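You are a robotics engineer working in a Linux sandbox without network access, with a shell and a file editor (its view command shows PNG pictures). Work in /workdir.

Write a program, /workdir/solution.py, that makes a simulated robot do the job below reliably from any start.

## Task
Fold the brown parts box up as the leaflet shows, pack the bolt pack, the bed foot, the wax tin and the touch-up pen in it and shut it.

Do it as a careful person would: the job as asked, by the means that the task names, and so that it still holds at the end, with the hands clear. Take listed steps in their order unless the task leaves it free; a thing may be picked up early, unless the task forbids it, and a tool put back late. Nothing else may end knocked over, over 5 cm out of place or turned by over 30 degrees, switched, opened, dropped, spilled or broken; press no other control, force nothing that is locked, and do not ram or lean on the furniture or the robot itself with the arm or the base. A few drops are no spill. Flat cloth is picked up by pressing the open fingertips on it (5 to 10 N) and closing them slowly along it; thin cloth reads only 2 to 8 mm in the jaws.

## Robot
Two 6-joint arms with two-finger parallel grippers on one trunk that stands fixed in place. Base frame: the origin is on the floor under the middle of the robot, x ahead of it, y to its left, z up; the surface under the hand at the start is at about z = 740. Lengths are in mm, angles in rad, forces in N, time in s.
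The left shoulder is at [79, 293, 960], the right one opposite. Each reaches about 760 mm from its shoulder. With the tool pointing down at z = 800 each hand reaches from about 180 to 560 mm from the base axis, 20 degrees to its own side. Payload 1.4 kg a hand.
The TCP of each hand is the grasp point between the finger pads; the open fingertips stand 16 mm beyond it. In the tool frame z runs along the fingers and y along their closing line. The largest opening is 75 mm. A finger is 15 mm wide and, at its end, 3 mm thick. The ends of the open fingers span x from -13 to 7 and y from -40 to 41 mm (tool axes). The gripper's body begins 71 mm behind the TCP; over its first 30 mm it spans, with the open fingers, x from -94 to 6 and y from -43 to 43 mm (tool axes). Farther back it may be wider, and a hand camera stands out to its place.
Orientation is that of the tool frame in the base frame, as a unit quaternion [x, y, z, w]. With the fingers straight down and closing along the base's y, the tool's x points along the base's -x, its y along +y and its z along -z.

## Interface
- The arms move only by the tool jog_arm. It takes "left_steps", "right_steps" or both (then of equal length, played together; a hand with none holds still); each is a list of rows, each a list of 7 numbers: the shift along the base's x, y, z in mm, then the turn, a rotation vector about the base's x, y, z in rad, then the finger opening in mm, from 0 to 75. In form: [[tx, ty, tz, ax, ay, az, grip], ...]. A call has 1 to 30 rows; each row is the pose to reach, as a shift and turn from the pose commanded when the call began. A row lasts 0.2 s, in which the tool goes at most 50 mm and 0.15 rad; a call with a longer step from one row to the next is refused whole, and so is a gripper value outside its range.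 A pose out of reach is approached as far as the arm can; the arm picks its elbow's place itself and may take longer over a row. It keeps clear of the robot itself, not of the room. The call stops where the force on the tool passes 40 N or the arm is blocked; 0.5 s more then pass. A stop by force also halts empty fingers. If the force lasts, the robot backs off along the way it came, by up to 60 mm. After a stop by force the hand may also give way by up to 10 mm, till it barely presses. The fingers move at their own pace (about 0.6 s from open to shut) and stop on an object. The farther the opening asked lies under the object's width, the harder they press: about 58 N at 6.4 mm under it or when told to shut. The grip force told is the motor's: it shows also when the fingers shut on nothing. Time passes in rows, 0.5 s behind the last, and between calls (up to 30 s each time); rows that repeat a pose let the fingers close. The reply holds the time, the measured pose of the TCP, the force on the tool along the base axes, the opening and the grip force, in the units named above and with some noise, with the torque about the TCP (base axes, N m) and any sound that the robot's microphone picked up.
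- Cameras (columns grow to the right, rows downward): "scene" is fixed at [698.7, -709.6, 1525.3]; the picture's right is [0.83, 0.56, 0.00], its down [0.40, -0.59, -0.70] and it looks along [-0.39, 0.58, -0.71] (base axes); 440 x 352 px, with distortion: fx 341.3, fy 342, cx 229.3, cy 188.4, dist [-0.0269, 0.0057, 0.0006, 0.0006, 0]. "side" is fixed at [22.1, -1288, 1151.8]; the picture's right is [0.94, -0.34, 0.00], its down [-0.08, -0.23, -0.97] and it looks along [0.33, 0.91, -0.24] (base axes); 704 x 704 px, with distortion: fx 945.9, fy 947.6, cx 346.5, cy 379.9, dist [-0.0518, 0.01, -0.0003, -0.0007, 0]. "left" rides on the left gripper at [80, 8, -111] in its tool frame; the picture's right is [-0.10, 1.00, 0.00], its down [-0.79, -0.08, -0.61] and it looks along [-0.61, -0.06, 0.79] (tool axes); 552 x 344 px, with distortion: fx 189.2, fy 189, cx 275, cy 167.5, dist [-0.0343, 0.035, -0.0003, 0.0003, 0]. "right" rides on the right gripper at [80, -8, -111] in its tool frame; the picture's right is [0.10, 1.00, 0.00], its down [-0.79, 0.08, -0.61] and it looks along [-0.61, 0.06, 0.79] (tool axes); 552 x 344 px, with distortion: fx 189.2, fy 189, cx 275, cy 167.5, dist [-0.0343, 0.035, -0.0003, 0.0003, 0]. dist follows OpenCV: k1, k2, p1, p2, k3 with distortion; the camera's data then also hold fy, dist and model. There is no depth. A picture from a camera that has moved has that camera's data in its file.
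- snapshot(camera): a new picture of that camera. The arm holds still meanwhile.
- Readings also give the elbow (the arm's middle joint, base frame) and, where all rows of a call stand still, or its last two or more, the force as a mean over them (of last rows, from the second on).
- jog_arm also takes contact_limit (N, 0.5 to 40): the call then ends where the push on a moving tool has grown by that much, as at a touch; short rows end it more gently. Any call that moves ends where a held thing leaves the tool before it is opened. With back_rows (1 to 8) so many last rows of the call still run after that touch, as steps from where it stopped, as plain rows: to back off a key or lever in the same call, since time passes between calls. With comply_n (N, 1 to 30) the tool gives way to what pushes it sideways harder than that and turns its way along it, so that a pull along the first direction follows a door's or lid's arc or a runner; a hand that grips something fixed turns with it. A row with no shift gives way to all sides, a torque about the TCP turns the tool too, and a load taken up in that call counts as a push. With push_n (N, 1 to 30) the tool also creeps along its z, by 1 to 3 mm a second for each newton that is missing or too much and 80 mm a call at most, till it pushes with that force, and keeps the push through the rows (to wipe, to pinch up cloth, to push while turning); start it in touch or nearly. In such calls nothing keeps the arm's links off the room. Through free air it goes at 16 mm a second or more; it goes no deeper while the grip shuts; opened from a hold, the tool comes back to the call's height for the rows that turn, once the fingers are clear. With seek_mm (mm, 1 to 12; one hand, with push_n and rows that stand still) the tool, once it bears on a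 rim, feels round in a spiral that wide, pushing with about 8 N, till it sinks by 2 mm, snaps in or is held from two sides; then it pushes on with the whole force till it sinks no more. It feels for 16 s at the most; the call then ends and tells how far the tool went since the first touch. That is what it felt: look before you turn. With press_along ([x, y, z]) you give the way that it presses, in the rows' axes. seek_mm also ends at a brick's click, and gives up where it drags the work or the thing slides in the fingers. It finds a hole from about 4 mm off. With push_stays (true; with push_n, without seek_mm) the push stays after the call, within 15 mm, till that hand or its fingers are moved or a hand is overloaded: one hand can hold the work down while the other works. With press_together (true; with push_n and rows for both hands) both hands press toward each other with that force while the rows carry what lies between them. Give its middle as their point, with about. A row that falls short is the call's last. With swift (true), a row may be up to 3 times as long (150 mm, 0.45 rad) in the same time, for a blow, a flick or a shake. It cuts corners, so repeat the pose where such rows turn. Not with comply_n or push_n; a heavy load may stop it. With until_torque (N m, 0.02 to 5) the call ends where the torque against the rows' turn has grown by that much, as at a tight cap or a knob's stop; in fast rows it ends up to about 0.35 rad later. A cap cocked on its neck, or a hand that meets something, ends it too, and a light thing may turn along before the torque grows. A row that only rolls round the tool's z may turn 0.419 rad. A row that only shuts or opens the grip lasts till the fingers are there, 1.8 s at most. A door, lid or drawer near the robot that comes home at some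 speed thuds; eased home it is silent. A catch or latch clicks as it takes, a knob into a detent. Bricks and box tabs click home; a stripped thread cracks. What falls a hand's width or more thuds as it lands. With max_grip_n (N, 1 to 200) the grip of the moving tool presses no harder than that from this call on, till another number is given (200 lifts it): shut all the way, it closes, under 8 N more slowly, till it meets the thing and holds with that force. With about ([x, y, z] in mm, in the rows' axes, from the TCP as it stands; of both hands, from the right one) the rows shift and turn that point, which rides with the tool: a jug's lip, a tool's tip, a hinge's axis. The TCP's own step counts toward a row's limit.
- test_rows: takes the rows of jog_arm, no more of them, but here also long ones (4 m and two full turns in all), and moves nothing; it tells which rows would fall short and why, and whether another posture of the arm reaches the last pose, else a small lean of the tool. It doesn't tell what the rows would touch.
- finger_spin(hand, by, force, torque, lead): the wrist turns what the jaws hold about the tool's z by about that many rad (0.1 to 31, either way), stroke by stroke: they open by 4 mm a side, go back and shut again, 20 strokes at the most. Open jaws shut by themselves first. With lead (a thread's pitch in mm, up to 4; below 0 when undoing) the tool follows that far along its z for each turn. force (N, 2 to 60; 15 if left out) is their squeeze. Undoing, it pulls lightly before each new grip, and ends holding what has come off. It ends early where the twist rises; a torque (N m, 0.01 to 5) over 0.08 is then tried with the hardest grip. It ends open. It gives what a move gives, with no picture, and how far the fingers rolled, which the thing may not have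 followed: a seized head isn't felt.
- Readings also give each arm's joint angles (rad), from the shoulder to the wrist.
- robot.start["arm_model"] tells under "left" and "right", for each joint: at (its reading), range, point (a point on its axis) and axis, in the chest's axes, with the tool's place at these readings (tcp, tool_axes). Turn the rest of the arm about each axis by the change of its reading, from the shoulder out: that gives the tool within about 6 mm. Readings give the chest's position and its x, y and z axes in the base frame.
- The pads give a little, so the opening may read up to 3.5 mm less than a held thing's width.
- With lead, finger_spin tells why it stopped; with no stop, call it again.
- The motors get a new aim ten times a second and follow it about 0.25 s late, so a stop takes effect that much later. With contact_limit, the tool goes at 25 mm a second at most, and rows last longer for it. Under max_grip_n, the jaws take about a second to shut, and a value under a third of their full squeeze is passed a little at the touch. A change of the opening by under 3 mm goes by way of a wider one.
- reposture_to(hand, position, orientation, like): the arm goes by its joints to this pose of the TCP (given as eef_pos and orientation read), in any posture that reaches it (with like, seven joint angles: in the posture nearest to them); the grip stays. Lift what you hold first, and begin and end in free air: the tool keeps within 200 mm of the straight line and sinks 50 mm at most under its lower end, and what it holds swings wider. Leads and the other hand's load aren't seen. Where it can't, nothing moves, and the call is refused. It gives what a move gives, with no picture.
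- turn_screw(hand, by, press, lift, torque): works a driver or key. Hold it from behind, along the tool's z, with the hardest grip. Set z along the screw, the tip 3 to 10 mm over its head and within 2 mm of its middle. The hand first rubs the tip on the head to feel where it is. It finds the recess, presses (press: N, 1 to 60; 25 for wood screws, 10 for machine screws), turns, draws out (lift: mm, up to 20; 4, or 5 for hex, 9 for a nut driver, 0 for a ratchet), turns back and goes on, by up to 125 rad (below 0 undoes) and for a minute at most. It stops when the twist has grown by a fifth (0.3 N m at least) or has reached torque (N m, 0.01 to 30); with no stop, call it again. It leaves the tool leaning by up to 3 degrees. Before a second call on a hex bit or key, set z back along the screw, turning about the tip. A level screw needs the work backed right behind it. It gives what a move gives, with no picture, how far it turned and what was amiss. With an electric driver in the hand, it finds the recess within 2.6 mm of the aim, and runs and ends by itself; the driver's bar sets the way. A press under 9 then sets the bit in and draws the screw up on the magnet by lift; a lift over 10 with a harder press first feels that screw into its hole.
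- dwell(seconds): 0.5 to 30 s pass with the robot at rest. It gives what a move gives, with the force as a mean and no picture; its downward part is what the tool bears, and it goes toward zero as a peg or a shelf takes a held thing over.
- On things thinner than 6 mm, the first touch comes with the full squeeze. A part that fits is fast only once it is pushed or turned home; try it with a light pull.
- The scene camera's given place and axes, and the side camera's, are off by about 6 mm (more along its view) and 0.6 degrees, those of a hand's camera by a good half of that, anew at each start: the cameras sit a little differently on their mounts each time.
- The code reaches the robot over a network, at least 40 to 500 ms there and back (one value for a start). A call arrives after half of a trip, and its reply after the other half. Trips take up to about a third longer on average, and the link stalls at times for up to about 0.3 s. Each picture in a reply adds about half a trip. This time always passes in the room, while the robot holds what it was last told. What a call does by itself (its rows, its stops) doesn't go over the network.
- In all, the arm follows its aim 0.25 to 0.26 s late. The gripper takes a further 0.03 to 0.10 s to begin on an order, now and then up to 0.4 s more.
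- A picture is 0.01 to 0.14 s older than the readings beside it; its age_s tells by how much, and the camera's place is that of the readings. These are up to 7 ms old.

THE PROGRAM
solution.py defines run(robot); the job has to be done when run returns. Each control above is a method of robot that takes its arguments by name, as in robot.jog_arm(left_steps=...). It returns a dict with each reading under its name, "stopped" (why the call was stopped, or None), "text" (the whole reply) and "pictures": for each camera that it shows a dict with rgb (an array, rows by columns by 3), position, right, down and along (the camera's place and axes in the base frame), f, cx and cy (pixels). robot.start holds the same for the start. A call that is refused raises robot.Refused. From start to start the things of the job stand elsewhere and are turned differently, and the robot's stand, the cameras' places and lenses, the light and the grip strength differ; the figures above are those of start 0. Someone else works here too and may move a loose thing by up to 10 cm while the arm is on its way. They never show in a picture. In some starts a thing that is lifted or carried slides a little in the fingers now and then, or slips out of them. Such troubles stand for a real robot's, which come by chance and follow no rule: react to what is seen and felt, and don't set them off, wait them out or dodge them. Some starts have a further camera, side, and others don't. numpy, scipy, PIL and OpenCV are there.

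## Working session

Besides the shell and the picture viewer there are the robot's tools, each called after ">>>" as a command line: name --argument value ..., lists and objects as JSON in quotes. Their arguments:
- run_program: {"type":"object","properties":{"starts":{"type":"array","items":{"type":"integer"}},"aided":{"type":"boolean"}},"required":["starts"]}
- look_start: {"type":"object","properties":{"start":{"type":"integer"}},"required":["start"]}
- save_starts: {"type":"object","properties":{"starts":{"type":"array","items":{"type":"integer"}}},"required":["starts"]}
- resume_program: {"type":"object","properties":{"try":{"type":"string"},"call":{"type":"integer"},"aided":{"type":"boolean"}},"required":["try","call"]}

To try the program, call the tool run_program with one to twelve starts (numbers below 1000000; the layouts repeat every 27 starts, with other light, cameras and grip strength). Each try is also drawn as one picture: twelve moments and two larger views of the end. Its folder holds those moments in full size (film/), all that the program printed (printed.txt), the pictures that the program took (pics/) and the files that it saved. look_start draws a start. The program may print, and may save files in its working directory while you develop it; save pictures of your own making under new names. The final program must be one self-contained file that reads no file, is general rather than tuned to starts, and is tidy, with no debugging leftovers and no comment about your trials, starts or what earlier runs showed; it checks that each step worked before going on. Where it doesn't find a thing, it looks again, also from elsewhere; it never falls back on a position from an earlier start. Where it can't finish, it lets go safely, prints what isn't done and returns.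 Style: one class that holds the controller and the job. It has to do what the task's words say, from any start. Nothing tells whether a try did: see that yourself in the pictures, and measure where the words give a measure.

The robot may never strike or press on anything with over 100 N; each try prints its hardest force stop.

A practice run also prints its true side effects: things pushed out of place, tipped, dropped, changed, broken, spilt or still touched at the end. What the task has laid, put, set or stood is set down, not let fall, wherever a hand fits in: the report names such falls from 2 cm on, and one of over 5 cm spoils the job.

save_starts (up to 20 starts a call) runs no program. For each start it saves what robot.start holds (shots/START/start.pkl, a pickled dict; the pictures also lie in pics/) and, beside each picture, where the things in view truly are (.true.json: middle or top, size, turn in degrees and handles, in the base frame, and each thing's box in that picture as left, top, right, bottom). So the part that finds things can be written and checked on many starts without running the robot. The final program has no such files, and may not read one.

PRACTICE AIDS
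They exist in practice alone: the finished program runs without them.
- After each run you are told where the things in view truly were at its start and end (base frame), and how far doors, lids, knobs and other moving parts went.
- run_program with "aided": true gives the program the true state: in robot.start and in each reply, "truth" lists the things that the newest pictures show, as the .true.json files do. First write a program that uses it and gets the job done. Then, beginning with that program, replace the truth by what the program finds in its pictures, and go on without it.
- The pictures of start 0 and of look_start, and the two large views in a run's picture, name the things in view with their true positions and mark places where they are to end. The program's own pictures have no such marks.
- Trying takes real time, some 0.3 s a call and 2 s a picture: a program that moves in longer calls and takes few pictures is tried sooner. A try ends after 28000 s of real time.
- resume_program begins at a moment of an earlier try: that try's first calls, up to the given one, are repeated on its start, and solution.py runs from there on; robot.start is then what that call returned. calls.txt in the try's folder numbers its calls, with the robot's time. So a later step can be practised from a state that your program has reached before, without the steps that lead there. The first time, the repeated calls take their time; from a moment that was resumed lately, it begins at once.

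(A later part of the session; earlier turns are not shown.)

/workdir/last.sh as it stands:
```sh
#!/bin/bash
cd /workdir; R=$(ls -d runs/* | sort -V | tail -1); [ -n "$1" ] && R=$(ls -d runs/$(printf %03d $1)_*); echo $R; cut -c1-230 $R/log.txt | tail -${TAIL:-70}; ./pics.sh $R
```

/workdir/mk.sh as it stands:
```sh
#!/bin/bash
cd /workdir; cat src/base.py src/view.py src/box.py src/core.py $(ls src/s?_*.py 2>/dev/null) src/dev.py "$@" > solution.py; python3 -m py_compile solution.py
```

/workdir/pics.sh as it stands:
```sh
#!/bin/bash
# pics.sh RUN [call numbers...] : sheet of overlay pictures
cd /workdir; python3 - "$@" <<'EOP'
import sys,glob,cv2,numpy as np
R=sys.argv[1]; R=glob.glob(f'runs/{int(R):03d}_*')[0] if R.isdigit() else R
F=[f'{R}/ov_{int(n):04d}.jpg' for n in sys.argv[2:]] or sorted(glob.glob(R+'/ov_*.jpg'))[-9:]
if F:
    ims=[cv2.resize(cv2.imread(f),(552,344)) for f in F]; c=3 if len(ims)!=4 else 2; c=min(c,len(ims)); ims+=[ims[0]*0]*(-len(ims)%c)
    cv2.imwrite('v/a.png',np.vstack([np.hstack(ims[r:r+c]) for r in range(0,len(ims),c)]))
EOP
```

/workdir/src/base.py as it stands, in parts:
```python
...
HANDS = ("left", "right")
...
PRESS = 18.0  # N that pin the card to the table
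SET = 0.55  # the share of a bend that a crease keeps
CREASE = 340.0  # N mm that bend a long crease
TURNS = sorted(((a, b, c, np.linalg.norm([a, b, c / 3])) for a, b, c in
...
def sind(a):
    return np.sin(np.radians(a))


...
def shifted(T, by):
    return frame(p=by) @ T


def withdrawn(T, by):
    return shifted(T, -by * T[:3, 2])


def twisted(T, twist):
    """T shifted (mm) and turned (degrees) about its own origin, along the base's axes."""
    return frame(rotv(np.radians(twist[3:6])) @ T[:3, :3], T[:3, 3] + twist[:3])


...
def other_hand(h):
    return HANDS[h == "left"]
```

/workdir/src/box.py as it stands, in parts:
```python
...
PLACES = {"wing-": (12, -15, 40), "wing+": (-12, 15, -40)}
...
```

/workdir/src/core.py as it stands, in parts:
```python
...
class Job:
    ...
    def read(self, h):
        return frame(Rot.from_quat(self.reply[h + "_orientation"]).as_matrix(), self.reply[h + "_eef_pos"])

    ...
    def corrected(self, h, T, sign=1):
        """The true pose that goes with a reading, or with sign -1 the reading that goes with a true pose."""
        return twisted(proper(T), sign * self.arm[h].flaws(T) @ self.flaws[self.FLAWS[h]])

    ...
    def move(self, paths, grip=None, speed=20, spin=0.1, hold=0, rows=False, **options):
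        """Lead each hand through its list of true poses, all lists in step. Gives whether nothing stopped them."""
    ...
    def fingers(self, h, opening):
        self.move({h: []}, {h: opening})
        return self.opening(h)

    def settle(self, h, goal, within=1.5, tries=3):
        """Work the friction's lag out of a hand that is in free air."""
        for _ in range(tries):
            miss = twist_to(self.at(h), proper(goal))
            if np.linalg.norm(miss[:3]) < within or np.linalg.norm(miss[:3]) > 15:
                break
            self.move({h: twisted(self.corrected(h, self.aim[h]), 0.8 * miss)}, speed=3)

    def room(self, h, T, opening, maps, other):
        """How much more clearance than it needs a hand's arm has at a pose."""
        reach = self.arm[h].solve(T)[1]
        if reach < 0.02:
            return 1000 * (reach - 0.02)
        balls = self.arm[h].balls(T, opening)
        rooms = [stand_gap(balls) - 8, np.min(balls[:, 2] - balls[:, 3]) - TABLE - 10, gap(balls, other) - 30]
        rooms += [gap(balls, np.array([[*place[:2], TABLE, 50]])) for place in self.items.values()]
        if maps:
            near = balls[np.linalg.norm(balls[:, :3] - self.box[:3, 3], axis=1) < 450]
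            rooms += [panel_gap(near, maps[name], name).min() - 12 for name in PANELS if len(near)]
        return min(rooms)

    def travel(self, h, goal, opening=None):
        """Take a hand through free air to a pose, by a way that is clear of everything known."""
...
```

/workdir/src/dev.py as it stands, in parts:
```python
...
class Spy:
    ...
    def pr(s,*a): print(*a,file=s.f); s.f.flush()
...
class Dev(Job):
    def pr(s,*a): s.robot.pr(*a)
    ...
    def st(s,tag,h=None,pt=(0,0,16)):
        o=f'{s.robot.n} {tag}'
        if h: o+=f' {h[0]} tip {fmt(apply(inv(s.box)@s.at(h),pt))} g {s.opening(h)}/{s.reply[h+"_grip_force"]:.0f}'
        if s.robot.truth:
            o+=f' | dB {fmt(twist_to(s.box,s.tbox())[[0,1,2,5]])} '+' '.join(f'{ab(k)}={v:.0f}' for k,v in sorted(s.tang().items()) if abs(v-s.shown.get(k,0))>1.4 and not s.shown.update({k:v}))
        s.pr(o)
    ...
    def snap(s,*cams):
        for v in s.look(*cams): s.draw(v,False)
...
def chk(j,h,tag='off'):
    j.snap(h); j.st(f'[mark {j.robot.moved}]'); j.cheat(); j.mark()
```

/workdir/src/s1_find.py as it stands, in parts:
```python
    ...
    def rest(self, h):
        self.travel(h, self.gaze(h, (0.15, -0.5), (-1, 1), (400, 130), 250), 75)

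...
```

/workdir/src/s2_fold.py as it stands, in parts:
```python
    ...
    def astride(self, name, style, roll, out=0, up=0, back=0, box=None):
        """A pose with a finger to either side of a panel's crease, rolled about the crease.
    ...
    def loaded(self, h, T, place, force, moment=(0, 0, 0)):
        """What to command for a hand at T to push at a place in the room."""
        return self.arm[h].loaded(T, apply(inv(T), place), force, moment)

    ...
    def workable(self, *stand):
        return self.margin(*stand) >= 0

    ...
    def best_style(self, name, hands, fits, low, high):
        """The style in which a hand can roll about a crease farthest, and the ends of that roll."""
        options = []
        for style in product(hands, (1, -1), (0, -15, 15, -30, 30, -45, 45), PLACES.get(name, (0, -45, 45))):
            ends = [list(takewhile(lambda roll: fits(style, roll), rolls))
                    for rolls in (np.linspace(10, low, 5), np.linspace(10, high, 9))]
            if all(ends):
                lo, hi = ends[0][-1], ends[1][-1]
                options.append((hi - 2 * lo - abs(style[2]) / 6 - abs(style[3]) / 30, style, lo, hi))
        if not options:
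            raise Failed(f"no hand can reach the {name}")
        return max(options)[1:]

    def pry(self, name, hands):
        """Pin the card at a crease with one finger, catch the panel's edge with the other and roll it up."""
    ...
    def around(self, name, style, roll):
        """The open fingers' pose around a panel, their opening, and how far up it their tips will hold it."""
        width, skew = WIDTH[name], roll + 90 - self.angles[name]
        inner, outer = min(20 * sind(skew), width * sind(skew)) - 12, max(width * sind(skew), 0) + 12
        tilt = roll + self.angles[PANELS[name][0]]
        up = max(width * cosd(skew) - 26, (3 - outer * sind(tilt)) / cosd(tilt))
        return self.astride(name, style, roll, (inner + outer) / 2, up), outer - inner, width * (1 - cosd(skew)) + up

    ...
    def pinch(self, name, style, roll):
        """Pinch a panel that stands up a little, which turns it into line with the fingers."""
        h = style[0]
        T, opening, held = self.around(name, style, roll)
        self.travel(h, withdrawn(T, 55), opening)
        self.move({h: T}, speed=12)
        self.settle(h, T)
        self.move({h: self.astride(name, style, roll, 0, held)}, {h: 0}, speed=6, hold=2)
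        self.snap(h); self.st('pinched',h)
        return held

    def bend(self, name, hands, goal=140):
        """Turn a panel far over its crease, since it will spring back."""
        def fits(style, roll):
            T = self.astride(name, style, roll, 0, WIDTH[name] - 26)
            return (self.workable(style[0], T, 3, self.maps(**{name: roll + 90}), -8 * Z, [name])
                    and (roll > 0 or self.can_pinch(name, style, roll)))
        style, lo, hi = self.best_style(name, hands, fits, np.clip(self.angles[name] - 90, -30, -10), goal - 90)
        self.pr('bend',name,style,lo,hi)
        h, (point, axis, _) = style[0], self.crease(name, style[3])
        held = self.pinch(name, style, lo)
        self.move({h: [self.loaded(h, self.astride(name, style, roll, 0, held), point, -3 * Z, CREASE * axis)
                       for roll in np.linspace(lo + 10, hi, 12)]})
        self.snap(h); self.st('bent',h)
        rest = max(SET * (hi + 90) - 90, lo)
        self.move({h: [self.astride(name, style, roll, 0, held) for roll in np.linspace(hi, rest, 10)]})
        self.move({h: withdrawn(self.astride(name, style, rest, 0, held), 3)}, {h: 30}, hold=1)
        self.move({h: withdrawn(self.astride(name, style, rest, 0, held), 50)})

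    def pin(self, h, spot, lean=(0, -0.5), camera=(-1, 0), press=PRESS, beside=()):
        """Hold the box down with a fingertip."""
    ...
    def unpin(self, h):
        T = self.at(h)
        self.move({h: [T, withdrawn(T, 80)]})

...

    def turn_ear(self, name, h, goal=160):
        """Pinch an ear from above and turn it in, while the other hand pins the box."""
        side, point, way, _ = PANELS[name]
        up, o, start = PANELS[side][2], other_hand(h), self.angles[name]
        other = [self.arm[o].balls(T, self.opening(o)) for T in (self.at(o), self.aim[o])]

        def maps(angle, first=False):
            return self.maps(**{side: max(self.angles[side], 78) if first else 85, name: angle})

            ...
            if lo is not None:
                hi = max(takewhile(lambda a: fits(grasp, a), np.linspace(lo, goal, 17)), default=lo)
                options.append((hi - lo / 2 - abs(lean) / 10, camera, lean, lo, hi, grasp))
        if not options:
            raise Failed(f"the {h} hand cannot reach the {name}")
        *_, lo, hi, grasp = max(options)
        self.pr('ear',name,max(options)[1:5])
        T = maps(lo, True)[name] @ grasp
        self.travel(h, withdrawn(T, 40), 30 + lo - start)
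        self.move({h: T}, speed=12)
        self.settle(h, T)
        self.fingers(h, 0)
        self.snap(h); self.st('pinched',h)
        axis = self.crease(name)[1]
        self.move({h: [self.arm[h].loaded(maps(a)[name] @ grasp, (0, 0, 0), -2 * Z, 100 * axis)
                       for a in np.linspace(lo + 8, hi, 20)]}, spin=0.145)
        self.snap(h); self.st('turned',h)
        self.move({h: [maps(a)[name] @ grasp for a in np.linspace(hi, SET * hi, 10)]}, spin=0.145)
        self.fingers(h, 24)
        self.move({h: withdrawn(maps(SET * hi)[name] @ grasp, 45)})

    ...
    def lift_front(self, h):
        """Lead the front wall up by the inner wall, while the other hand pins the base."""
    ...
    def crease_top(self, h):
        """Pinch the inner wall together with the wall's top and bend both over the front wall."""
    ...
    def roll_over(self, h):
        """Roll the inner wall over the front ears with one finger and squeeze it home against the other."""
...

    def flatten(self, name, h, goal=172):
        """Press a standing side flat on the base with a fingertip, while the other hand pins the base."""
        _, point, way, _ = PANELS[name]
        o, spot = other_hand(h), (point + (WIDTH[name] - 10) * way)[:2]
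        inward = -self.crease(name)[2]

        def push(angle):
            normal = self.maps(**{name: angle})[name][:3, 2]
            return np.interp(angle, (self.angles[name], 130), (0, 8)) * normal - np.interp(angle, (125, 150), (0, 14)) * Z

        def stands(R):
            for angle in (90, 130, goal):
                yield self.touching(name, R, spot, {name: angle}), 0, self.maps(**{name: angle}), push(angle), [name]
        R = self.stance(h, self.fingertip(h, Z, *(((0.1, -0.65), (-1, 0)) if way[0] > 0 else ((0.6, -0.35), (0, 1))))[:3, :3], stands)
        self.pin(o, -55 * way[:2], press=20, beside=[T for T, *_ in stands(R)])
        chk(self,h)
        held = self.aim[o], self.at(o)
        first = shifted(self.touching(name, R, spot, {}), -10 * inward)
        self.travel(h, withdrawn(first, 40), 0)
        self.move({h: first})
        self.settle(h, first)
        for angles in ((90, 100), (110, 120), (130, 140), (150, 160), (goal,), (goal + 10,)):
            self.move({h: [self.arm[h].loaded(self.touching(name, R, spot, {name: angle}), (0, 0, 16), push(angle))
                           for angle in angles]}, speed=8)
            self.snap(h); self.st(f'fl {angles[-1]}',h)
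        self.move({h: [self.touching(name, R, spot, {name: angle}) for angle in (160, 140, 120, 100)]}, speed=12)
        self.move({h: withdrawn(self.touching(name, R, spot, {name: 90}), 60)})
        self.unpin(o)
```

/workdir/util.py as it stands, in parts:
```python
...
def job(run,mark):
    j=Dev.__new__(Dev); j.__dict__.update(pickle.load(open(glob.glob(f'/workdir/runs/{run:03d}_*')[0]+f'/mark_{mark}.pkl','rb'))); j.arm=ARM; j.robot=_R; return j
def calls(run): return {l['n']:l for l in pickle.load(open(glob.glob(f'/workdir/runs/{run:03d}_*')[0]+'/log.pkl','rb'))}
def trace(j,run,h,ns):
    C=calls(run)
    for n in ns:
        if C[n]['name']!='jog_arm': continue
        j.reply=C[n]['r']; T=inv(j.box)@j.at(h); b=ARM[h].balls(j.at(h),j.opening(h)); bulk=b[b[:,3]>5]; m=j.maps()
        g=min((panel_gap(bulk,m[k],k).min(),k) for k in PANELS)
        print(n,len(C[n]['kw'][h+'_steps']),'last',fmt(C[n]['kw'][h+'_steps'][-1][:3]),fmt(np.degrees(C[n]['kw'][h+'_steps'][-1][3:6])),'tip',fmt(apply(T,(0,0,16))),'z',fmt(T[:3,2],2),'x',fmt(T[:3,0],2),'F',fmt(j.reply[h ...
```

```bash
cd /workdir; ./last.sh
```

```text
runs/052_start0
bend side+ ('right', 1, -30, 0) -10.0 45.0
270 pinched r tip 97,1,29 g 2.1/58 | dB -1,0,0,0 s+=79 s-=77
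273 bent 1 0 r tip 70,-1,21 g 2.1/58 | dB -2,-1,-1,0 s+=134
   rest 74.3
279 bent 1 0 r tip 71,1,22 g 1.9/58 | dB -1,1,-1,1 
   rest 75.6
291 bent 4 0 r tip 72,0,23 g 2.0/58 | dB 1,3,-1,1 
   rest 77.8
297 bent 1 20 r tip 72,1,24 g 2.0/58 | dB 2,3,-1,1 
   rest 78.9
304 bent 1 100 r tip 72,2,24 g 1.9/58 | dB 2,4,-1,1 
   rest 79.1
   later 79.1
```

```bash
cd /workdir
python3 - <<'E'
s=open('src/s2_fold.py').read()
s=s[:s.index('\n    def flatten')]
s=s.replace('''        self.move({h: [self.loaded(h, self.astride(name, style, roll, 0, held), point, -3 * Z, CREASE * axis)
                       for roll in np.linspace(lo + 10, hi, 12)]})
        self.snap(h); self.st('bent',h)
''','''        rolls = np.linspace(lo + 10, hi, 12)
        loads = np.interp(rolls, (36, 48), (1, 2.6 if "side" in name else 1))
        self.move({h: [self.loaded(h, self.astride(name, style, roll, 0, held), point, -3 * load * Z, load * CREASE * axis)
                       for roll, load in zip(rolls, loads)]})
        self.snap(h); self.st('bent',h)
        self.robot.dwell(seconds=HOLD)
        self.snap(h); self.st('held',h)
''')
s=s.replace('def bend(self, name, hands, goal=140)','def bend(self, name, hands, goal=152)')
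s=s.replace('np.linspace(10, high, 9))]','np.linspace(10, high, 13))]')
open('src/s2_fold.py','w').write(s)
s=open('src/base.py').read()
s=s.replace("SET = 0.55  # the share of a bend that a crease keeps\n","SET = 0.59  # the share of a bend that a crease keeps\nHOLD = 20.0  # s for which a crease is held bent so that it sets\n")
open('src/base.py','w').write(s)
E
cat > x10.py <<'E'
RESUME=(36,263)
def main(j):
    for name,h in (('side+','right'),('side-','left')):
        j.rest(other_hand(h))
        try: j.bend(name,[h])
        except Failed as e: j.pr(e); j.snap(h); j.st('failed',h); j.fingers(h,75); j.unpin(h)
        chk(j,h)
E
./mk.sh x10.py
```

```text
(no output)
```

>>> resume_program --try "036_start0" --call 263 --aided true

```text
start 0: the program ran to its end; ended at 522 s after 30 calls; force stops 0; side effects: none; picture: runs/053_start0/film.png
truly, at the start (base frame, mm): brown parts box middle [466.0, -21.0, 741.0], turned 3.0 degrees; bolt pack middle [540.0, -431.0, 751.0], turned -109.0 degrees; brown parts box inside top [466.0, -19.0, 743.0], turned 3.0 degrees; bed foot middle [419.0, -475.0, 751.0], turned 164.0 degrees; wax tin middle [484.0, 426.0, 750.0], turned 46.0 degrees; touch-up pen middle [347.0, 391.0, 749.0], turned 100.0 degrees; brown parts box left front ear middle [354.0, -148.0, 741.0], turned to -0.0 degrees (shut 90.0, open 0.0); brown parts box left lid wing middle [348.0, 217.0, 741.0], turned to 0.0 degrees (shut 90.0, open 0.0); brown parts box left back ear middle [344.0, 96.0, 741.0], turned to 0.0 degrees (shut 90.0, open 0.0); brown parts box lid middle [456.0, 219.0, 741.0], turned to 0.0 degrees (shut 90.0, open 0.0); brown parts box wall top middle [473.0, -172.0, 741.0], turned to -0.0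 degrees (shut 90.0, open 0.0); brown parts box inner wall middle [474.0, -200.0, 741.0], turned to 0.0 degrees (shut 90.0, open 0.0); brown parts box front wall middle [471.0, -143.0, 741.0], turned to -0.0 degrees (shut 90.0, open 0.0); brown parts box back wall middle [461.0, 102.0, 741.0], turned to -0.0 degrees (shut 90.0, open 0.0); brown parts box left side middle [349.0, -26.0, 741.0], turned to 0.0 degrees (shut 90.0, open 0.0); brown parts box lid flap middle [451.0, 331.0, 741.0], turned to 0.0 degrees (shut 90.0, open 0.0)
truly, at the end (base frame, mm): brown parts box middle [491.0, -29.0, 741.0], turned 9.0 degrees; bolt pack middle [540.0, -431.0, 751.0], turned -109.0 degrees; brown parts box inside top [490.0, -27.0, 743.0], turned 9.0 degrees; bed foot middle [419.0, -475.0, 751.0], turned 164.0 degrees; wax tin middle [484.0, 426.0, 750.0], turned 46.0 degrees; touch-up pen middle [347.0, 391.0, 749.0], turned 100.0 degrees; brown parts box left back ear middle [362.0, 74.0, 757.0], turned to -1.0 degrees (shut 90.0, open 0.0); brown parts box left side middle [381.0, -46.0, 758.0], turned to 39.2 degrees (shut 90.0, open 0.0); brown parts box left lid wing middle [348.0, 194.0, 742.0], turned to 0.9 degrees (shut 90.0, open 0.0); brown parts box left front ear middle [399.0, -167.0, 757.0], turned to -1.0 degrees (shut 90.0, open 0.0); brown parts box back wall middle [472.0, 92.0, 741.0], turned to -0.0 degrees (shut 90.0, open 0.0); brown parts box inner wall middle [518.0, -206.0, 742.0], turned to 0.1 degrees (shut 90.0, open 0.0); brown parts box lid middle [454.0, 208.0, 741.0], turned to 0.0 degrees (shut 90.0, open 0.0); brown parts box wall top middle [514.0, -178.0, 742.0], turned to -0.1 degrees (shut 90.0, open 0.0); brown parts box front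 wall middle [510.0, -150.0, 742.0], turned to 0.1 degrees (shut 90.0, open 0.0); brown parts box right side middle [583.0, -15.0, 767.0], turned to 86.8 degrees (shut 90.0, open 0.0)
truly, parts that move: brown parts box left front ear turns from 90 (shut) to 0 (open) degrees: -0 at the start, -1.1 to -0 on the way, -1 at the end; brown parts box left lid wing turns from 90 (shut) to 0 (open) degrees: 0 at the start, 0 to 1 on the way, 0.9 at the end; brown parts box left back ear turns from 90 (shut) to 0 (open) degrees: 0 at the start, -1.1 to 0 on the way, -1 at the end; brown parts box lid turns from 90 (shut) to 0 (open) degrees: 0 at the start, -0.3 to 0 on the way, 0 at the end; brown parts box wall top turns from 90 (shut) to 0 (open) degrees: -0 at the start, -0.1 to -0 on the way, -0.1 at the end; brown parts box inner wall turns from 90 (shut) to 0 (open) degrees: 0 at the start, 0 to 0.2 on the way, 0.1 at the end; brown parts box front wall turns from 90 (shut) to 0 (open) degrees: -0 at the start, -0 to 0.1 on the way, 0.1 at the end; brown parts box back wall turns from 90 (shut) to 0 (open) degrees: -0 at the start, -0.1 to 1 on the way, -0 at the end
```

```bash
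cd /workdir; ./last.sh
```

```text
runs/053_start0
bend side+ ('right', 1, -45, 45) -18.0 57.666666666666664
269 pinched r tip 101,-45,30 g 2.4/58 | dB 0,0,0,0 s+=71 s-=77
271 bent r tip 69,-45,19 g 3.2/58 | dB 1,1,-1,0 fe+=-8 s+=142
273 held r tip 69,-45,19 g 3.2/58 | dB 0,0,-1,0 be+=-26 fe+=-26 s+=147
277 [mark 276] | dB -3,2,0,1 be+=-13 fe+=-12 s+=87
bend side- ('left', 1, -30, 0) -13.0 49.0
285 pinched l tip -105,1,22 g 0.0/43 | dB 49,-18,-1,2 s-=52
287 bent l tip -93,10,7 g 0.0/42 | dB 90,-7,6,7 s-=22
289 held l tip -93,10,7 g 0.0/42 | dB 91,-7,1,7 s-=19
293 [mark 292] | dB 97,-7,-1,8 s-=39
```

```bash
cd /workdir; cat > t10.py <<'E'
from util import *
j=job(53,276); trace(j,53,'left',range(279,288))
E
python3 t10.py; ./pics.sh 53 273 285 287; ls runs/053*/film
```

```text
279 17 last -81,-238,-127 5,-28,-43 tip -114,31,71 z 0.23,-0.51,-0.83 x 0.12,0.86,-0.49 F 1,-1,2 gap 47 side-
280 5 last 11,-27,-47 0,0,0 tip -99,-11,35 z 0.26,-0.54,-0.80 x 0.14,0.84,-0.52 F -2,1,3 gap 14 side-
281 4 last 2,9,-4 3,3,0 tip -101,-2,28 z 0.20,-0.51,-0.83 x 0.13,0.86,-0.50 F -2,4,3 gap 9 side-
282 2 last 2,2,1 1,1,0 tip -100,-1,29 z 0.20,-0.50,-0.84 x 0.12,0.86,-0.49 F -1,0,2 gap 10 side-
283 1 last 1,1,1 0,0,0 tip -99,0,28 z 0.19,-0.50,-0.85 x 0.11,0.87,-0.49 F -3,0,2 gap 10 side-
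284 5 last -6,-13,3 -3,-4,0 tip -105,1,22 z 0.23,-0.51,-0.83 x 0.13,0.86,-0.49 F 1,0,0 gap -2 side-
286 14 last 33,15,-45 4,63,2 tip -93,10,7 z -0.65,-0.48,-0.59 x -0.39,0.88,-0.27 F -6,3,6 gap 1 side+
00_430s.png
01_430s.png
02_469s.png
03_469s.png
04_469s.png
05_494s.png
06_494s.png
07_521s.png
08_521s.png
09_521s.png
10_522s.png
11_522s.png
```

View /workdir/v/a.png

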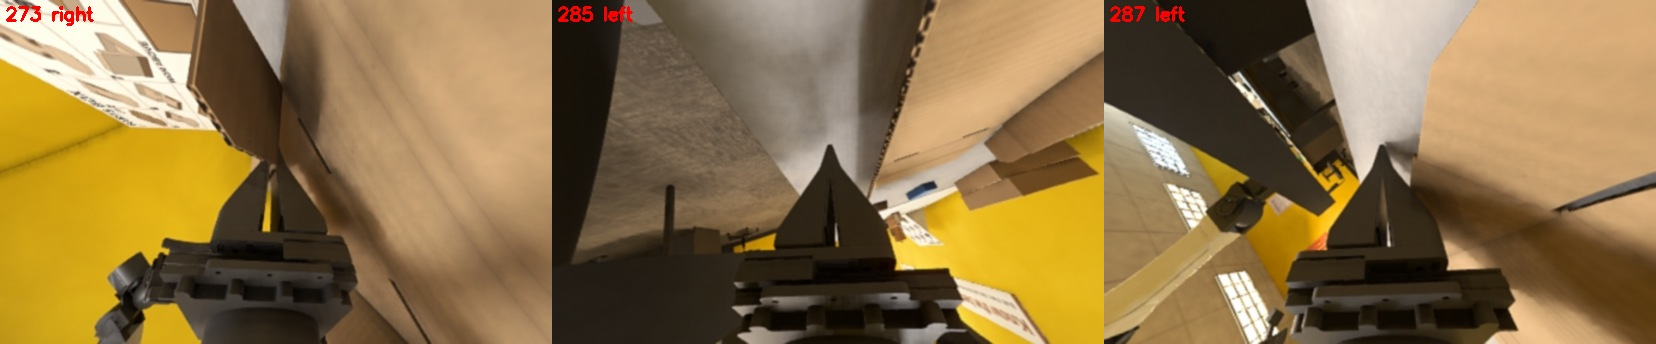

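```bash
cd /workdir
python3 - <<'E'
s=open('src/s2_fold.py').read()
s=s.replace("inner, outer = min(20 * sind(skew), width * sind(skew)) - 12, max(width * sind(skew), 0) + 12","spare = np.interp(skew, (10, 35), (21, 12))\n        inner, outer = min(20 * sind(skew), width * sind(skew)) - spare, max(width * sind(skew), 0) + spare")
s=s.replace('''        self.travel(h, withdrawn(T, 55), opening)
        self.move({h: T}, speed=12)''','''        self.travel(h, withdrawn(T, 55), opening)
        self.enter(h, T, 36)''')
s=s.replace('''        self.travel(h, withdrawn(T, 40), 30 + lo - start)
        self.move({h: T}, speed=12)''','''        self.travel(h, withdrawn(T, 50), 40 + lo - start)
        self.enter(h, T, 34)''')
s=s.replace('''        self.snap(h); self.st('turned',h)
''','''        self.robot.dwell(seconds=HOLD)
        self.snap(h); self.st('turned',h)
''').replace("def turn_ear(self, name, h, goal=160)","def turn_ear(self, name, h, goal=138)").replace("max(self.angles[side], 78) if first else 85","max(self.angles[side], 78) if first else 88")
open('src/s2_fold.py','w').write(s)
s=open('src/core.py').read()
s=s.replace('''    def room(self''','''    def enter(self, h, goal, last):
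        """Go to a pose along the fingers, and work the lag out before the last stretch."""
        self.move({h: withdrawn(goal, last)}, speed=12)
        self.settle(h, withdrawn(goal, last), 2.5)
        self.move({h: shifted(self.corrected(h, self.aim[h]), last * goal[:3, 2])}, speed=10)

    def room(self''')
open('src/core.py','w').write(s)
E
cat x8.py x9.py | head -40
cat > x10.py <<'E'
RESUME=(53,276)
def main(j):
    j.rest('right')
    j.bend('side-',['left']); chk(j,'left')
    j.rest('left')
    for _ in range(5):
        j.pry('inner',['right']); chk(j,'right')
        if j.angles['inner']>15: break
E
./mk.sh x10.py
```

```text
RESUME=(36,263)
def main(j):
    j.pin('left',(-10,260),press=12)
    for name in ('front ear+','front ear-'): j.turn_ear(name,'right'); chk(j,'right')
    j.unpin('left')
    j.pin('right',(0,-180),press=12)
    for name in ('back ear+','back ear-'): j.turn_ear(name,'left'); chk(j,'left')
    j.unpin('right'); j.travel('left',j.fingertip('left',(330,300,860)),0)
    for k in range(4):
        j.pry('inner',['right']); chk(j,'right')
        if j.angles['inner']+j.angles['top']>14: break
    j.pin('left',(0,30),(0,-.7),press=18); j.mark('pinned')
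    j.lift_front('right'); chk(j,'right')
    j.roll_over('right'); j.unpin('left'); chk(j,'right')
RESUME=(45,374)
def main(j):
    j.roll_over('right'); j.unpin('left'); chk(j,'right')
```

>>> resume_program --try "053_start0" --call 276 --aided true

```text
start 0: the program ran to its end; ended at 538 s after 25 calls; force stops 1, the hardest at 40 N; side effects: parts box roll is still touched; parts box inner is still touched; picture: runs/054_start0/film.png
truly, at the start (base frame, mm): brown parts box middle [466.0, -21.0, 741.0], turned 3.0 degrees; bolt pack middle [540.0, -431.0, 751.0], turned -109.0 degrees; brown parts box inside top [466.0, -19.0, 743.0], turned 3.0 degrees; bed foot middle [419.0, -475.0, 751.0], turned 164.0 degrees; wax tin middle [484.0, 426.0, 750.0], turned 46.0 degrees; touch-up pen middle [347.0, 391.0, 749.0], turned 100.0 degrees; brown parts box left front ear middle [354.0, -148.0, 741.0], turned to -0.0 degrees (shut 90.0, open 0.0); brown parts box left lid wing middle [348.0, 217.0, 741.0], turned to 0.0 degrees (shut 90.0, open 0.0); brown parts box left back ear middle [344.0, 96.0, 741.0], turned to 0.0 degrees (shut 90.0, open 0.0); brown parts box lid middle [456.0, 219.0, 741.0], turned to 0.0 degrees (shut 90.0, open 0.0); brown parts box wall top middle [473.0, -172.0, 741.0], turned to -0.0 degrees (shut 90.0, open 0.0); brown parts box inner wall middle [474.0, -200.0, 741.0], turned to 0.0 degrees (shut 90.0, open 0.0); brown parts box front wall middle [471.0, -143.0, 741.0], turned to -0.0 degrees (shut 90.0, open 0.0); brown parts box back wall middle [461.0, 102.0, 741.0], turned to -0.0 degrees (shut 90.0, open 0.0); brown parts box left side middle [349.0, -26.0, 741.0], turned to 0.0 degrees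 (shut 90.0, open 0.0); brown parts box lid flap middle [451.0, 331.0, 741.0], turned to 0.0 degrees (shut 90.0, open 0.0)
truly, at the end (base frame, mm): brown parts box middle [386.0, -19.0, 742.0], turned 2.0 degrees; bolt pack middle [540.0, -431.0, 751.0], turned -109.0 degrees; brown parts box inside top [386.0, -18.0, 743.0], turned 2.0 degrees; bed foot middle [419.0, -475.0, 751.0], turned 164.0 degrees; wax tin middle [484.0, 426.0, 750.0], turned 46.0 degrees; touch-up pen middle [347.0, 391.0, 749.0], turned 100.0 degrees; brown parts box inner wall middle [392.0, -199.0, 742.0], turned to 1.3 degrees (shut 90.0, open 0.0); brown parts box wall top middle [392.0, -170.0, 742.0], turned to 0.1 degrees (shut 90.0, open 0.0); brown parts box front wall middle [391.0, -141.0, 742.0], turned to 0.0 degrees (shut 90.0, open 0.0); brown parts box left front ear middle [294.0, -145.0, 766.0], turned to -1.2 degrees (shut 90.0, open 0.0); brown parts box right front ear middle [490.0, -138.0, 767.0], turned to -12.4 degrees (shut 90.0, open 0.0); brown parts box left side middle [290.0, -22.0, 767.0], turned to 79.6 degrees (shut 90.0, open 0.0); brown parts box lid middle [378.0, 220.0, 741.0], turned to 0.0 degrees (shut 90.0, open 0.0); brown parts box right lid wing middle [465.0, 226.0, 762.0], turned to 89.5 degrees (shut 90.0, open 0.0); brown parts box left lid wing middle [271.0, 220.0, 742.0], turned to 0.9 degrees (shut 90.0, open 0.0); brown parts box lid flap middle [375.0, 332.0, 742.0], turned to 0.3 degrees (shut 90.0, open 0.0)
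truly, parts that move: brown parts box left front ear turns from 90 (shut) to 0 (open) degrees: -0 at the start, -5.2 to -0 on the way, -1.2 at the end; brown parts box left lid wing turns from 90 (shut) to 0 (open) degrees: 0 at the start, 0 to 1 on the way, 0.9 at the end; brown parts box left back ear turns from 90 (shut) to 0 (open) degrees: 0 at the start, -5.4 to 0 on the way, -1.2 at the end; brown parts box lid turns from 90 (shut) to 0 (open) degrees: 0 at the start, -0.1 to 0 on the way, 0 at the end; brown parts box wall top turns from 90 (shut) to 0 (open) degrees: -0 at the start, -0.1 to 0.1 on the way, 0.1 at the end; brown parts box inner wall turns from 90 (shut) to 0 (open) degrees: 0 at the start, 0 to 1.3 on the way, 1.3 at the end; brown parts box front wall turns from 90 (shut) to 0 (open) degrees: -0 at the start, -0 to 0.1 on the way, 0 at the end; brown parts box back wall turns from 90 (shut) to 0 (open) degrees: -0 at the start, -0.1 to 0.4 on the way, 0.1 at the end
```

```bash
cd /workdir; ./last.sh; tail -22 runs/039*/solution.py
```

```text
runs/054_start0
bend side- ('left', 1, -30, 0) -13.0 49.0
287 pinched l tip -100,-1,29 g 2.2/58 | dB 0,-1,0,0 be+=-13 s+=87 s-=73
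289 bent l tip -78,0,22 g 2.2/58 | dB -3,4,-1,3 be-=-3 fe+=-12 fe-=-3 s-=138
291 held l tip -78,0,22 g 2.2/58 | dB -4,4,-1,3 be-=-5 fe-=-5
295 [mark 294] | dB -8,1,-1,1 be-=-1 fe-=-1 s-=80
pry inner ('right', 1, 0, 45) -3.56705743118899 33.0
  !! 301 ['stopped in row 2 (right hand): the force on the tool passed its limit at 40 N (the readings are from after the stop); the commande']
Traceback (most recent call last):
  File "solution.py", line 1223, in run
    try: main(j)
  File "solution.py", line 1234, in main
    j.pry('inner',['right']); chk(j,'right')
  File "solution.py", line 861, in pry
    self.move({h: pose(tilt, span + back, back, PRESS, -0.4 * span * PRESS)}, {h: span + back - 2}, hold=1)
  File "solution.py", line 625, in move
    raise Failed("a hand met something")
<run_path>.Failed: a hand met something
        return r
    def state(s): return {k:v for k,v in s.__dict__.items() if k not in('robot','arm')}
    def mark(s,tag=''):
        pickle.dump(s.state(),open(f'mark_{s.robot.moved}.pkl','wb')); tag and s.pr(f'== {tag} MARK {s.robot.moved} t={s.reply["time_s"]:.0f}')
    def cheat(s):
        s.box=s.tbox(); s.angles.update(s.tang())
SAVEFIT=True
def run(robot):
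    spy=Spy(robot)
    if 'RESUME' in globals():
        j=Dev.__new__(Dev); j.__dict__.update(pickle.load(open(glob.glob(f'/workdir/runs/{RESUME[0]:03d}_*')[0]+f'/mark_{RESUME[1]}.pkl','rb'))); j.robot=spy; j.arm={h:Arm(j.model[h],np.array([0,0,960.])) for h in HANDS}; spy.n=spy.moved=RESUME[1]; spy.note(robot.start)
    else: j=Dev(spy); j.model=robot.start['arm_model']
    try: main(j)
    except Exception: spy.pr('\n'.join(l[:150] for l in traceback.format_exc().split('\n') if l.strip(' ~^'))[-600:])
    pickle.dump(spy.log,open('log.pkl','wb'))
def chk(j,h,tag='off'):
    j.snap(h); j.st(f'[mark {j.robot.moved}]'); j.cheat(); j.mark()
RESUME=(38,339)
def main(j):
    j.unpin('right'); j.travel('right',j.fingertip('right',(330,-300,860)),0); j.mark('ears')
    j.lift_front('right'); chk(j,'right')
    j.roll_over('right'); j.unpin('left'); chk(j,'right')
```

```bash
cd /workdir; cat > t10.py <<'E'
from util import *
j=job(54,294); trace(j,54,'right',range(297,302))
print(calls(54)[301]['r']['text'][:900])
j=job(53,276); b=j.box
for dx,dy,yaw in ((0,0,0),(-40,0,0),(-80,0,0),(40,0,0),(0,60,0),(0,-60,0),(0,0,15),(0,0,-15)):
    j.box=twisted(b,np.array([dx,dy,0,0,0,yaw])); best={}
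    for style in product(HANDS,(1,-1),(-55,-45,-30,-15,0,15,30,45,55),(-45,45)):
        hi=0
        for roll in range(40,66,3):
            T=j.astride('side-',style,roll,0,25)
            if not j.workable(style[0],T,3,j.maps(**{'side-':roll+90}),-8*Z,['side-']): break
            hi=roll
        best[style]=hi
    print(dx,dy,yaw,sorted(((v,k) for k,v in best.items()),reverse=True)[:3])
E
python3 t10.py
```

```text
297 16 last -14,45,-168 -19,19,-38 tip -47,-177,38 z 0.00,0.07,-1.00 x -1.00,-0.01,0.00 F 0,0,0 gap 53 front ear-
298 3 last 0,2,-27 0,0,0 tip -46,-175,10 z 0.00,0.07,-1.00 x -1.00,-0.01,0.00 F 0,-1,1 gap 37 inner
299 1 last 0,-1,-1 0,0,0 tip -46,-177,9 z 0.00,0.06,-1.00 x -1.00,0.00,0.00 F 2,1,2 gap 37 inner
300 6 last -9,-10,-33 -3,1,1 tip -46,-178,1 z 0.01,0.04,-1.00 x -1.00,0.00,-0.01 F -1,3,19 gap 30 front
301 3 last 4,23,3 5,-1,0 tip -47,-179,3 z -0.01,0.05,-1.00 x -1.00,0.00,0.01 F 0,0,0 gap 30 inner
time_s: 537.5
left_eef_pos: [354.1, 248.9, 948.7]
left_orientation: [0.377, 0.898, -0.167, 0.154]
left_wrist_force: [0.9, 0.4, 0.5]
left_wrist_torque: [0.0, 0.03, -0.03]
left_opening: 74.7
left_grip_force: 0.1
left_joint angles: [0.031, 0.058, 0.0, 1.892, 1.009, 1.147, -0.724]
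left_elbow: [96.5, 299.7, 1224.4]
right_eef_pos: [347.8, -202.1, 757.6]
right_orientation: [-0.033, 0.999, 0.03, -0.008]
right_wrist_force: [0.4, 0.2, -0.4]
right_wrist_torque: [0.0, -0.03, -0.03]
right_opening: 49.6
right_grip_force: 0.0
right_joint angles: [0.265, 0.606, 0.0, 2.002, 0.536, 1.508, 0.199]
right_elbow: [223.2, -253.1, 1178.3]
left joints allow a turn about the tool's z of: [1.222, -2.967]
right joints allow a turn about the tool's z of: [1.92, -2.269]
chest position: [-0.1, 0.1, 959.9]
chest axes: [[1.0, 0.0, 0.0], [0.0, 1.0, 0.0], [0.0, 0.0, 1.0]]
stops so far: 10, the hardest at 40 N
stopped in ro
0 0 0 [(49, ('right', -1, 30, 45)), (49, ('left', 1, -30, 45)), (46, ('right', -1, 30, -45))]
-40 0 0 [(52, ('left', 1, -30, -45)), (49, ('right', -1, 30, 45)), (49, ('left', 1, -15, 45))]
-80 0 0 [(55, ('left', 1, -30, -45)), (52, ('right', -1, 30, 45)), (49, ('right', -1, 15, 45))]
40 0 0 [(46, ('left', 1, -45, 45)), (43, ('right', -1, 45, -45)), (43, ('right', -1, 30, -45))]
0 60 0 [(49, ('right', -1, 30, -45)), (49, ('left', 1, -30, -45)), (46, ('right', -1, 45, -45))]
0 -60 0 [(49, ('left', 1, -30, 45)), (49, ('left', 1, -45, 45)), (46, ('right', -1, 30, 45))]
0 0 15 [(58, ('left', 1, -30, -45)), (55, ('left', 1, -30, 45)), (55, ('left', 1, -45, 45))]
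0 0 -15 [(55, ('right', -1, 30, 45)), (52, ('right', -1, 45, -45)), (52, ('right', -1, 30, -45))]
```

```bash
cd /workdir
cat > x10.py <<'E'
RESUME=(54,294)
def main(j):
    j.rest('left')
    for k in range(6):
        PLACES['inner']=[(0,),(-45,),(30,)][k%3]
        try: j.pry('inner',['right'])
        except Failed as e: j.pr(e); j.fingers('right',75); j.unpin('right')
        chk(j,'right')
        if j.angles['inner']>13: break
    j.rest('right')
    j.pin('left',(-10,260),press=12)
    for name in ('front ear+','front ear-'): j.turn_ear(name,'right'); chk(j,'right')
    j.unpin('left')
    j.pin('right',(0,-122),press=12)
    for name in ('back ear+','back ear-'): j.turn_ear(name,'left'); chk(j,'left')
    j.unpin('right'); j.rest('left'); j.rest('right'); chk(j,'right')
    j.lift_front('right'); chk(j,'right'); j.rest('left')
    j.crease_top('right'); j.rest('right'); chk(j,'right')
    j.roll_over('right'); j.unpin('left'); chk(j,'right')
E
./mk.sh x10.py
```

```text
(no output)
```

>>> resume_program --try "054_start0" --call 294 --aided true

```text
start 0: the program ran to its end; ended at 890 s after 202 calls; force stops 0; side effects: none; picture: runs/055_start0/film.png
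truly, at the start (base frame, mm): brown parts box middle [466.0, -21.0, 741.0], turned 3.0 degrees; bolt pack middle [540.0, -431.0, 751.0], turned -109.0 degrees; brown parts box inside top [466.0, -19.0, 743.0], turned 3.0 degrees; bed foot middle [419.0, -475.0, 751.0], turned 164.0 degrees; wax tin middle [484.0, 426.0, 750.0], turned 46.0 degrees; touch-up pen middle [347.0, 391.0, 749.0], turned 100.0 degrees; brown parts box left front ear middle [354.0, -148.0, 741.0], turned to -0.0 degrees (shut 90.0, open 0.0); brown parts box left lid wing middle [348.0, 217.0, 741.0], turned to 0.0 degrees (shut 90.0, open 0.0); brown parts box left back ear middle [344.0, 96.0, 741.0], turned to 0.0 degrees (shut 90.0, open 0.0); brown parts box lid middle [456.0, 219.0, 741.0], turned to 0.0 degrees (shut 90.0, open 0.0); brown parts box wall top middle [473.0, -172.0, 741.0], turned to -0.0 degrees (shut 90.0, open 0.0); brown parts box inner wall middle [474.0, -200.0, 741.0], turned to 0.0 degrees (shut 90.0, open 0.0); brown parts box front wall middle [471.0, -143.0, 741.0], turned to -0.0 degrees (shut 90.0, open 0.0); brown parts box back wall middle [461.0, 102.0, 741.0], turned to -0.0 degrees (shut 90.0, open 0.0); brown parts box left side middle [349.0, -26.0, 741.0], turned to 0.0 degrees (shut 90.0, open 0.0); brown parts box lid flap middle [451.0, 331.0, 741.0], turned to 0.0 degrees (shut 90.0, open 0.0)
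truly, at the end (base frame, mm): brown parts box middle [374.0, -5.0, 741.0], turned 1.0 degrees; bolt pack middle [540.0, -431.0, 751.0], turned -109.0 degrees; brown parts box inside top [374.0, -3.0, 743.0], turned 1.0 degrees; bed foot middle [419.0, -475.0, 751.0], turned 164.0 degrees; wax tin middle [484.0, 426.0, 750.0], turned 46.0 degrees; touch-up pen middle [347.0, 391.0, 749.0], turned 100.0 degrees; brown parts box wall top middle [375.0, -98.0, 794.0], turned to 73.6 degrees (shut 90.0, open 0.0); brown parts box left back ear middle [309.0, 91.0, 768.0], turned to 82.9 degrees (shut 90.0, open 0.0); brown parts box inner wall middle [375.0, -95.0, 769.0], turned to 105.3 degrees (shut 90.0, open 0.0); brown parts box front wall middle [375.0, -102.0, 767.0], turned to 89.7 degrees (shut 90.0, open 0.0); brown parts box back wall middle [373.0, 117.0, 742.0], turned to 0.3 degrees (shut 90.0, open 0.0); brown parts box left front ear middle [312.0, -99.0, 768.0], turned to 89.6 degrees (shut 90.0, open 0.0); brown parts box right front ear middle [438.0, -98.0, 768.0], turned to 89.6 degrees (shut 90.0, open 0.0); brown parts box left side middle [282.0, -6.0, 767.0], turned to 88.5 degrees (shut 90.0, open 0.0); brown parts box right back ear middle [437.0, 93.0, 768.0], turned to 81.2 degrees (shut 90.0, open 0.0); brown parts box right side middle [466.0, -4.0, 767.0], turned to 88.5 degrees (shut 90.0, open 0.0)
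truly, parts that move: brown parts box left front ear turns from 90 (shut) to 0 (open) degrees: -0 at the start, -5.2 to 137.9 on the way, 89.6 at the end; brown parts box left lid wing turns from 90 (shut) to 0 (open) degrees: 0 at the start, 0 to 0.9 on the way, 0.7 at the end; brown parts box left back ear turns from 90 (shut) to 0 (open) degrees: 0 at the start, -5.4 to 139.5 on the way, 82.9 at the end; brown parts box lid turns from 90 (shut) to 0 (open) degrees: 0 at the start, -0.1 to 0.2 on the way, -0.1 at the end; brown parts box wall top turns from 90 (shut) to 0 (open) degrees: -0 at the start, -0.7 to 83.4 on the way, 73.6 at the end; brown parts box inner wall turns from 90 (shut) to 0 (open) degrees: 0 at the start, 0 to 108.3 on the way, 105.3 at the end; brown parts box front wall turns from 90 (shut) to 0 (open) degrees: -0 at the start, -0.8 to 90.5 on the way, 89.7 at the end; brown parts box back wall turns from 90 (shut) to 0 (open) degrees: -0 at the start, -0.3 to 0.5 on the way, 0.3 at the end
```

```bash
cd /workdir; ./last.sh
```

```text
runs/055_start0
pry inner ('right', 1, -15, 0) -3.56705743118899 33.0
302 rolled r tip -2,-170,17 g 44.0/9 | dB 0,2,0,0 fe+=-12 inner=31 s+=87 s-=80 top=5 w+=90
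305 [mark 304] | dB 0,2,1,0 inner=9 top=-1
pry inner ('right', 1, -15, -45) -2.884460978789722 27.5
314 rolled r tip 42,-167,15 g 45.6/18 | dB -2,6,0,0 inner=35 top=4
317 [mark 316] | dB -2,8,0,0 inner=12 top=-0
pry inner ('right', 1, -15, 30) -2.9011295108667854 45.0
326 rolled r tip -32,-159,22 g 44.6/17 | dB 0,11,0,0 inner=45 top=4
329 [mark 328] | dB 0,11,0,0 inner=18 top=-1
stance left 14 z 0.0,-0.4,-0.9 cam -0.9,0.3,-0.2
ear front ear+ (1, -10, -12.3, 138.0)
345 pinched r tip 99,-121,25 g 2.1/58 | dB 0,0,0,0 
348 turned r tip 63,-79,27 g 2.7/58 | dB -9,-1,0,-2 fe+=130 s+=83
352 [mark 351] | dB -9,-1,-1,-2 fe+=77
ear front ear- (-1, -20, -1.1, 138.0)
359 pinched r tip -97,-121,27 g 2.1/58 | dB 0,0,0,0 
362 turned r tip -74,-70,31 g 2.1/58 | dB 0,0,0,0 fe-=138 s-=88
366 [mark 365] | dB 0,0,0,0 fe-=82 s-=82
stance right 13 z 0.0,0.4,-0.9 cam -1.0,0.0,0.0
ear back ear+ (1, -10, -12.6, 138.0)
382 pinched l tip 101,121,28 g 2.1/58 | dB 0,0,0,0 be+=-13 s+=81
385 turned l tip 71,70,29 g 2.1/58 | dB -1,0,0,0 be+=137 s+=88
389 [mark 388] | dB 0,0,0,0 be+=81
ear back ear- (-1, -20, 4.0, 138.0)
399 pinched l tip -95,122,26 g 2.3/58 | dB 0,0,1,0 be-=4
402 turned l tip -76,67,32 g 2.3/58 | dB 0,0,0,0 be-=140 s-=84
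406 [mark 405] | dB 0,0,0,0 be-=83 s-=82
410 [mark 409] | dB 0,0,1,0 
stance left 13 z 0.2,-0.4,-0.9 cam -0.9,0.3,-0.3
417 [mark 416] | dB 0,-1,-1,0 
422 pinched r tip -2,-186,34 g 2.1/58 | dB 0,0,0,0 front=2 inner=34 top=7
424 lifted r tip 0,-125,98 g 2.1/58 | dB 0,-1,0,0 front=63 fe+=84 fe-=84 inner=18 s+=81 top=2
429 [mark 428] | dB -1,-1,0,0 front=28 fe+=77
437 deep r tip -1,-141,26 g 2.7/58 | dB 0,1,1,0 fe-=82 inner=14 top=8
439 curled r tip 0,-136,35 g 3.3/58 | dB 0,-1,1,-1 front=37 inner=23 top=76
444 [mark 443] | dB -1,1,0,0 front=25 inner=15 top=40
stance left 13 z 0.2,-0.4,-0.9 cam -0.9,0.3,-0.3
450 [mark 449] | dB 2,-2,0,0 
455 ro want -94,74 75 trim 4 r tip -2,-92,74 g 75.0/0 | dB 0,0,0,0 front=69 fe+=84 fe-=85 s+=80 s-=80
457 ro want -88,76 75 trim 3 r tip -3,-90,75 g 75.0/0 | dB 0,0,0,0 front=72
460 ro want -94,66 52 trim 7 r tip -5,-93,66 g 52.4/1 | dB 0,0,0,0 front=76 fe+=86 fe-=86
463 ro want -91,59 47 trim 2 r tip -4,-93,57 g 46.2/0 | dB 0,0,0,0 front=73 inner=25 top=55
465 ro want -89,55 45 trim 3 r tip -4,-88,52 g 46.1/1 | dB 0,0,0,0 front=78 fe+=92 fe-=93 inner=30 top=59
468 ro want -88,51 44 trim 9 r tip -3,-86,50 g 43.5/3 | dB 0,0,0,0 front=81 fe+=97 fe-=98 inner=38 s+=82 s-=82 top=56
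472 ro want -87,47 42 trim 2 r tip -3,-89,41 g 43.5/2 | dB 0,0,0,0 front=78 fe+=89 fe-=90 inner=44 s+=90 s-=90 top=74
474 ro want -87,43 40 trim 2 r tip -3,-87,44 g 40.5/0 | dB 0,0,0,0 inner=54 top=68
476 ro want -87,33 36 trim 1 r tip -2,-88,38 g 36.6/1 | dB 0,0,0,0 front=83 inner=73 top=60
478 ro want -88,25 29 trim 1 r tip 0,-89,18 g 29.9/1 | dB 0,0,0,0 front=88 s-=89 top=83
480 ro want -91,19 20 trim 2 r tip -1,-90,16 g 19.5/9 | dB 0,0,0,0 inner=82
482 ro want -94,17 11 trim 2 r tip -1,-93,16 g 11.7/9 | dB 0,0,0,0 front=90 inner=107 top=70
485 rock 0 r tip 0,-95,14 g 8.5/50 | dB 0,-2,0,0 top=72
487 rock -5 r tip -1,-93,14 g 8.9/52 | dB 0,-2,0,0 top=74
489 rock 5 r tip 0,-95,13 g 8.5/51 | dB 0,-2,0,0 inner=108 top=72
491 rock 0 r tip -1,-95,13 g 8.6/49 | dB 0,-2,0,0 inner=106 top=74
496 [mark 495] | dB -1,-1,0,0 
```

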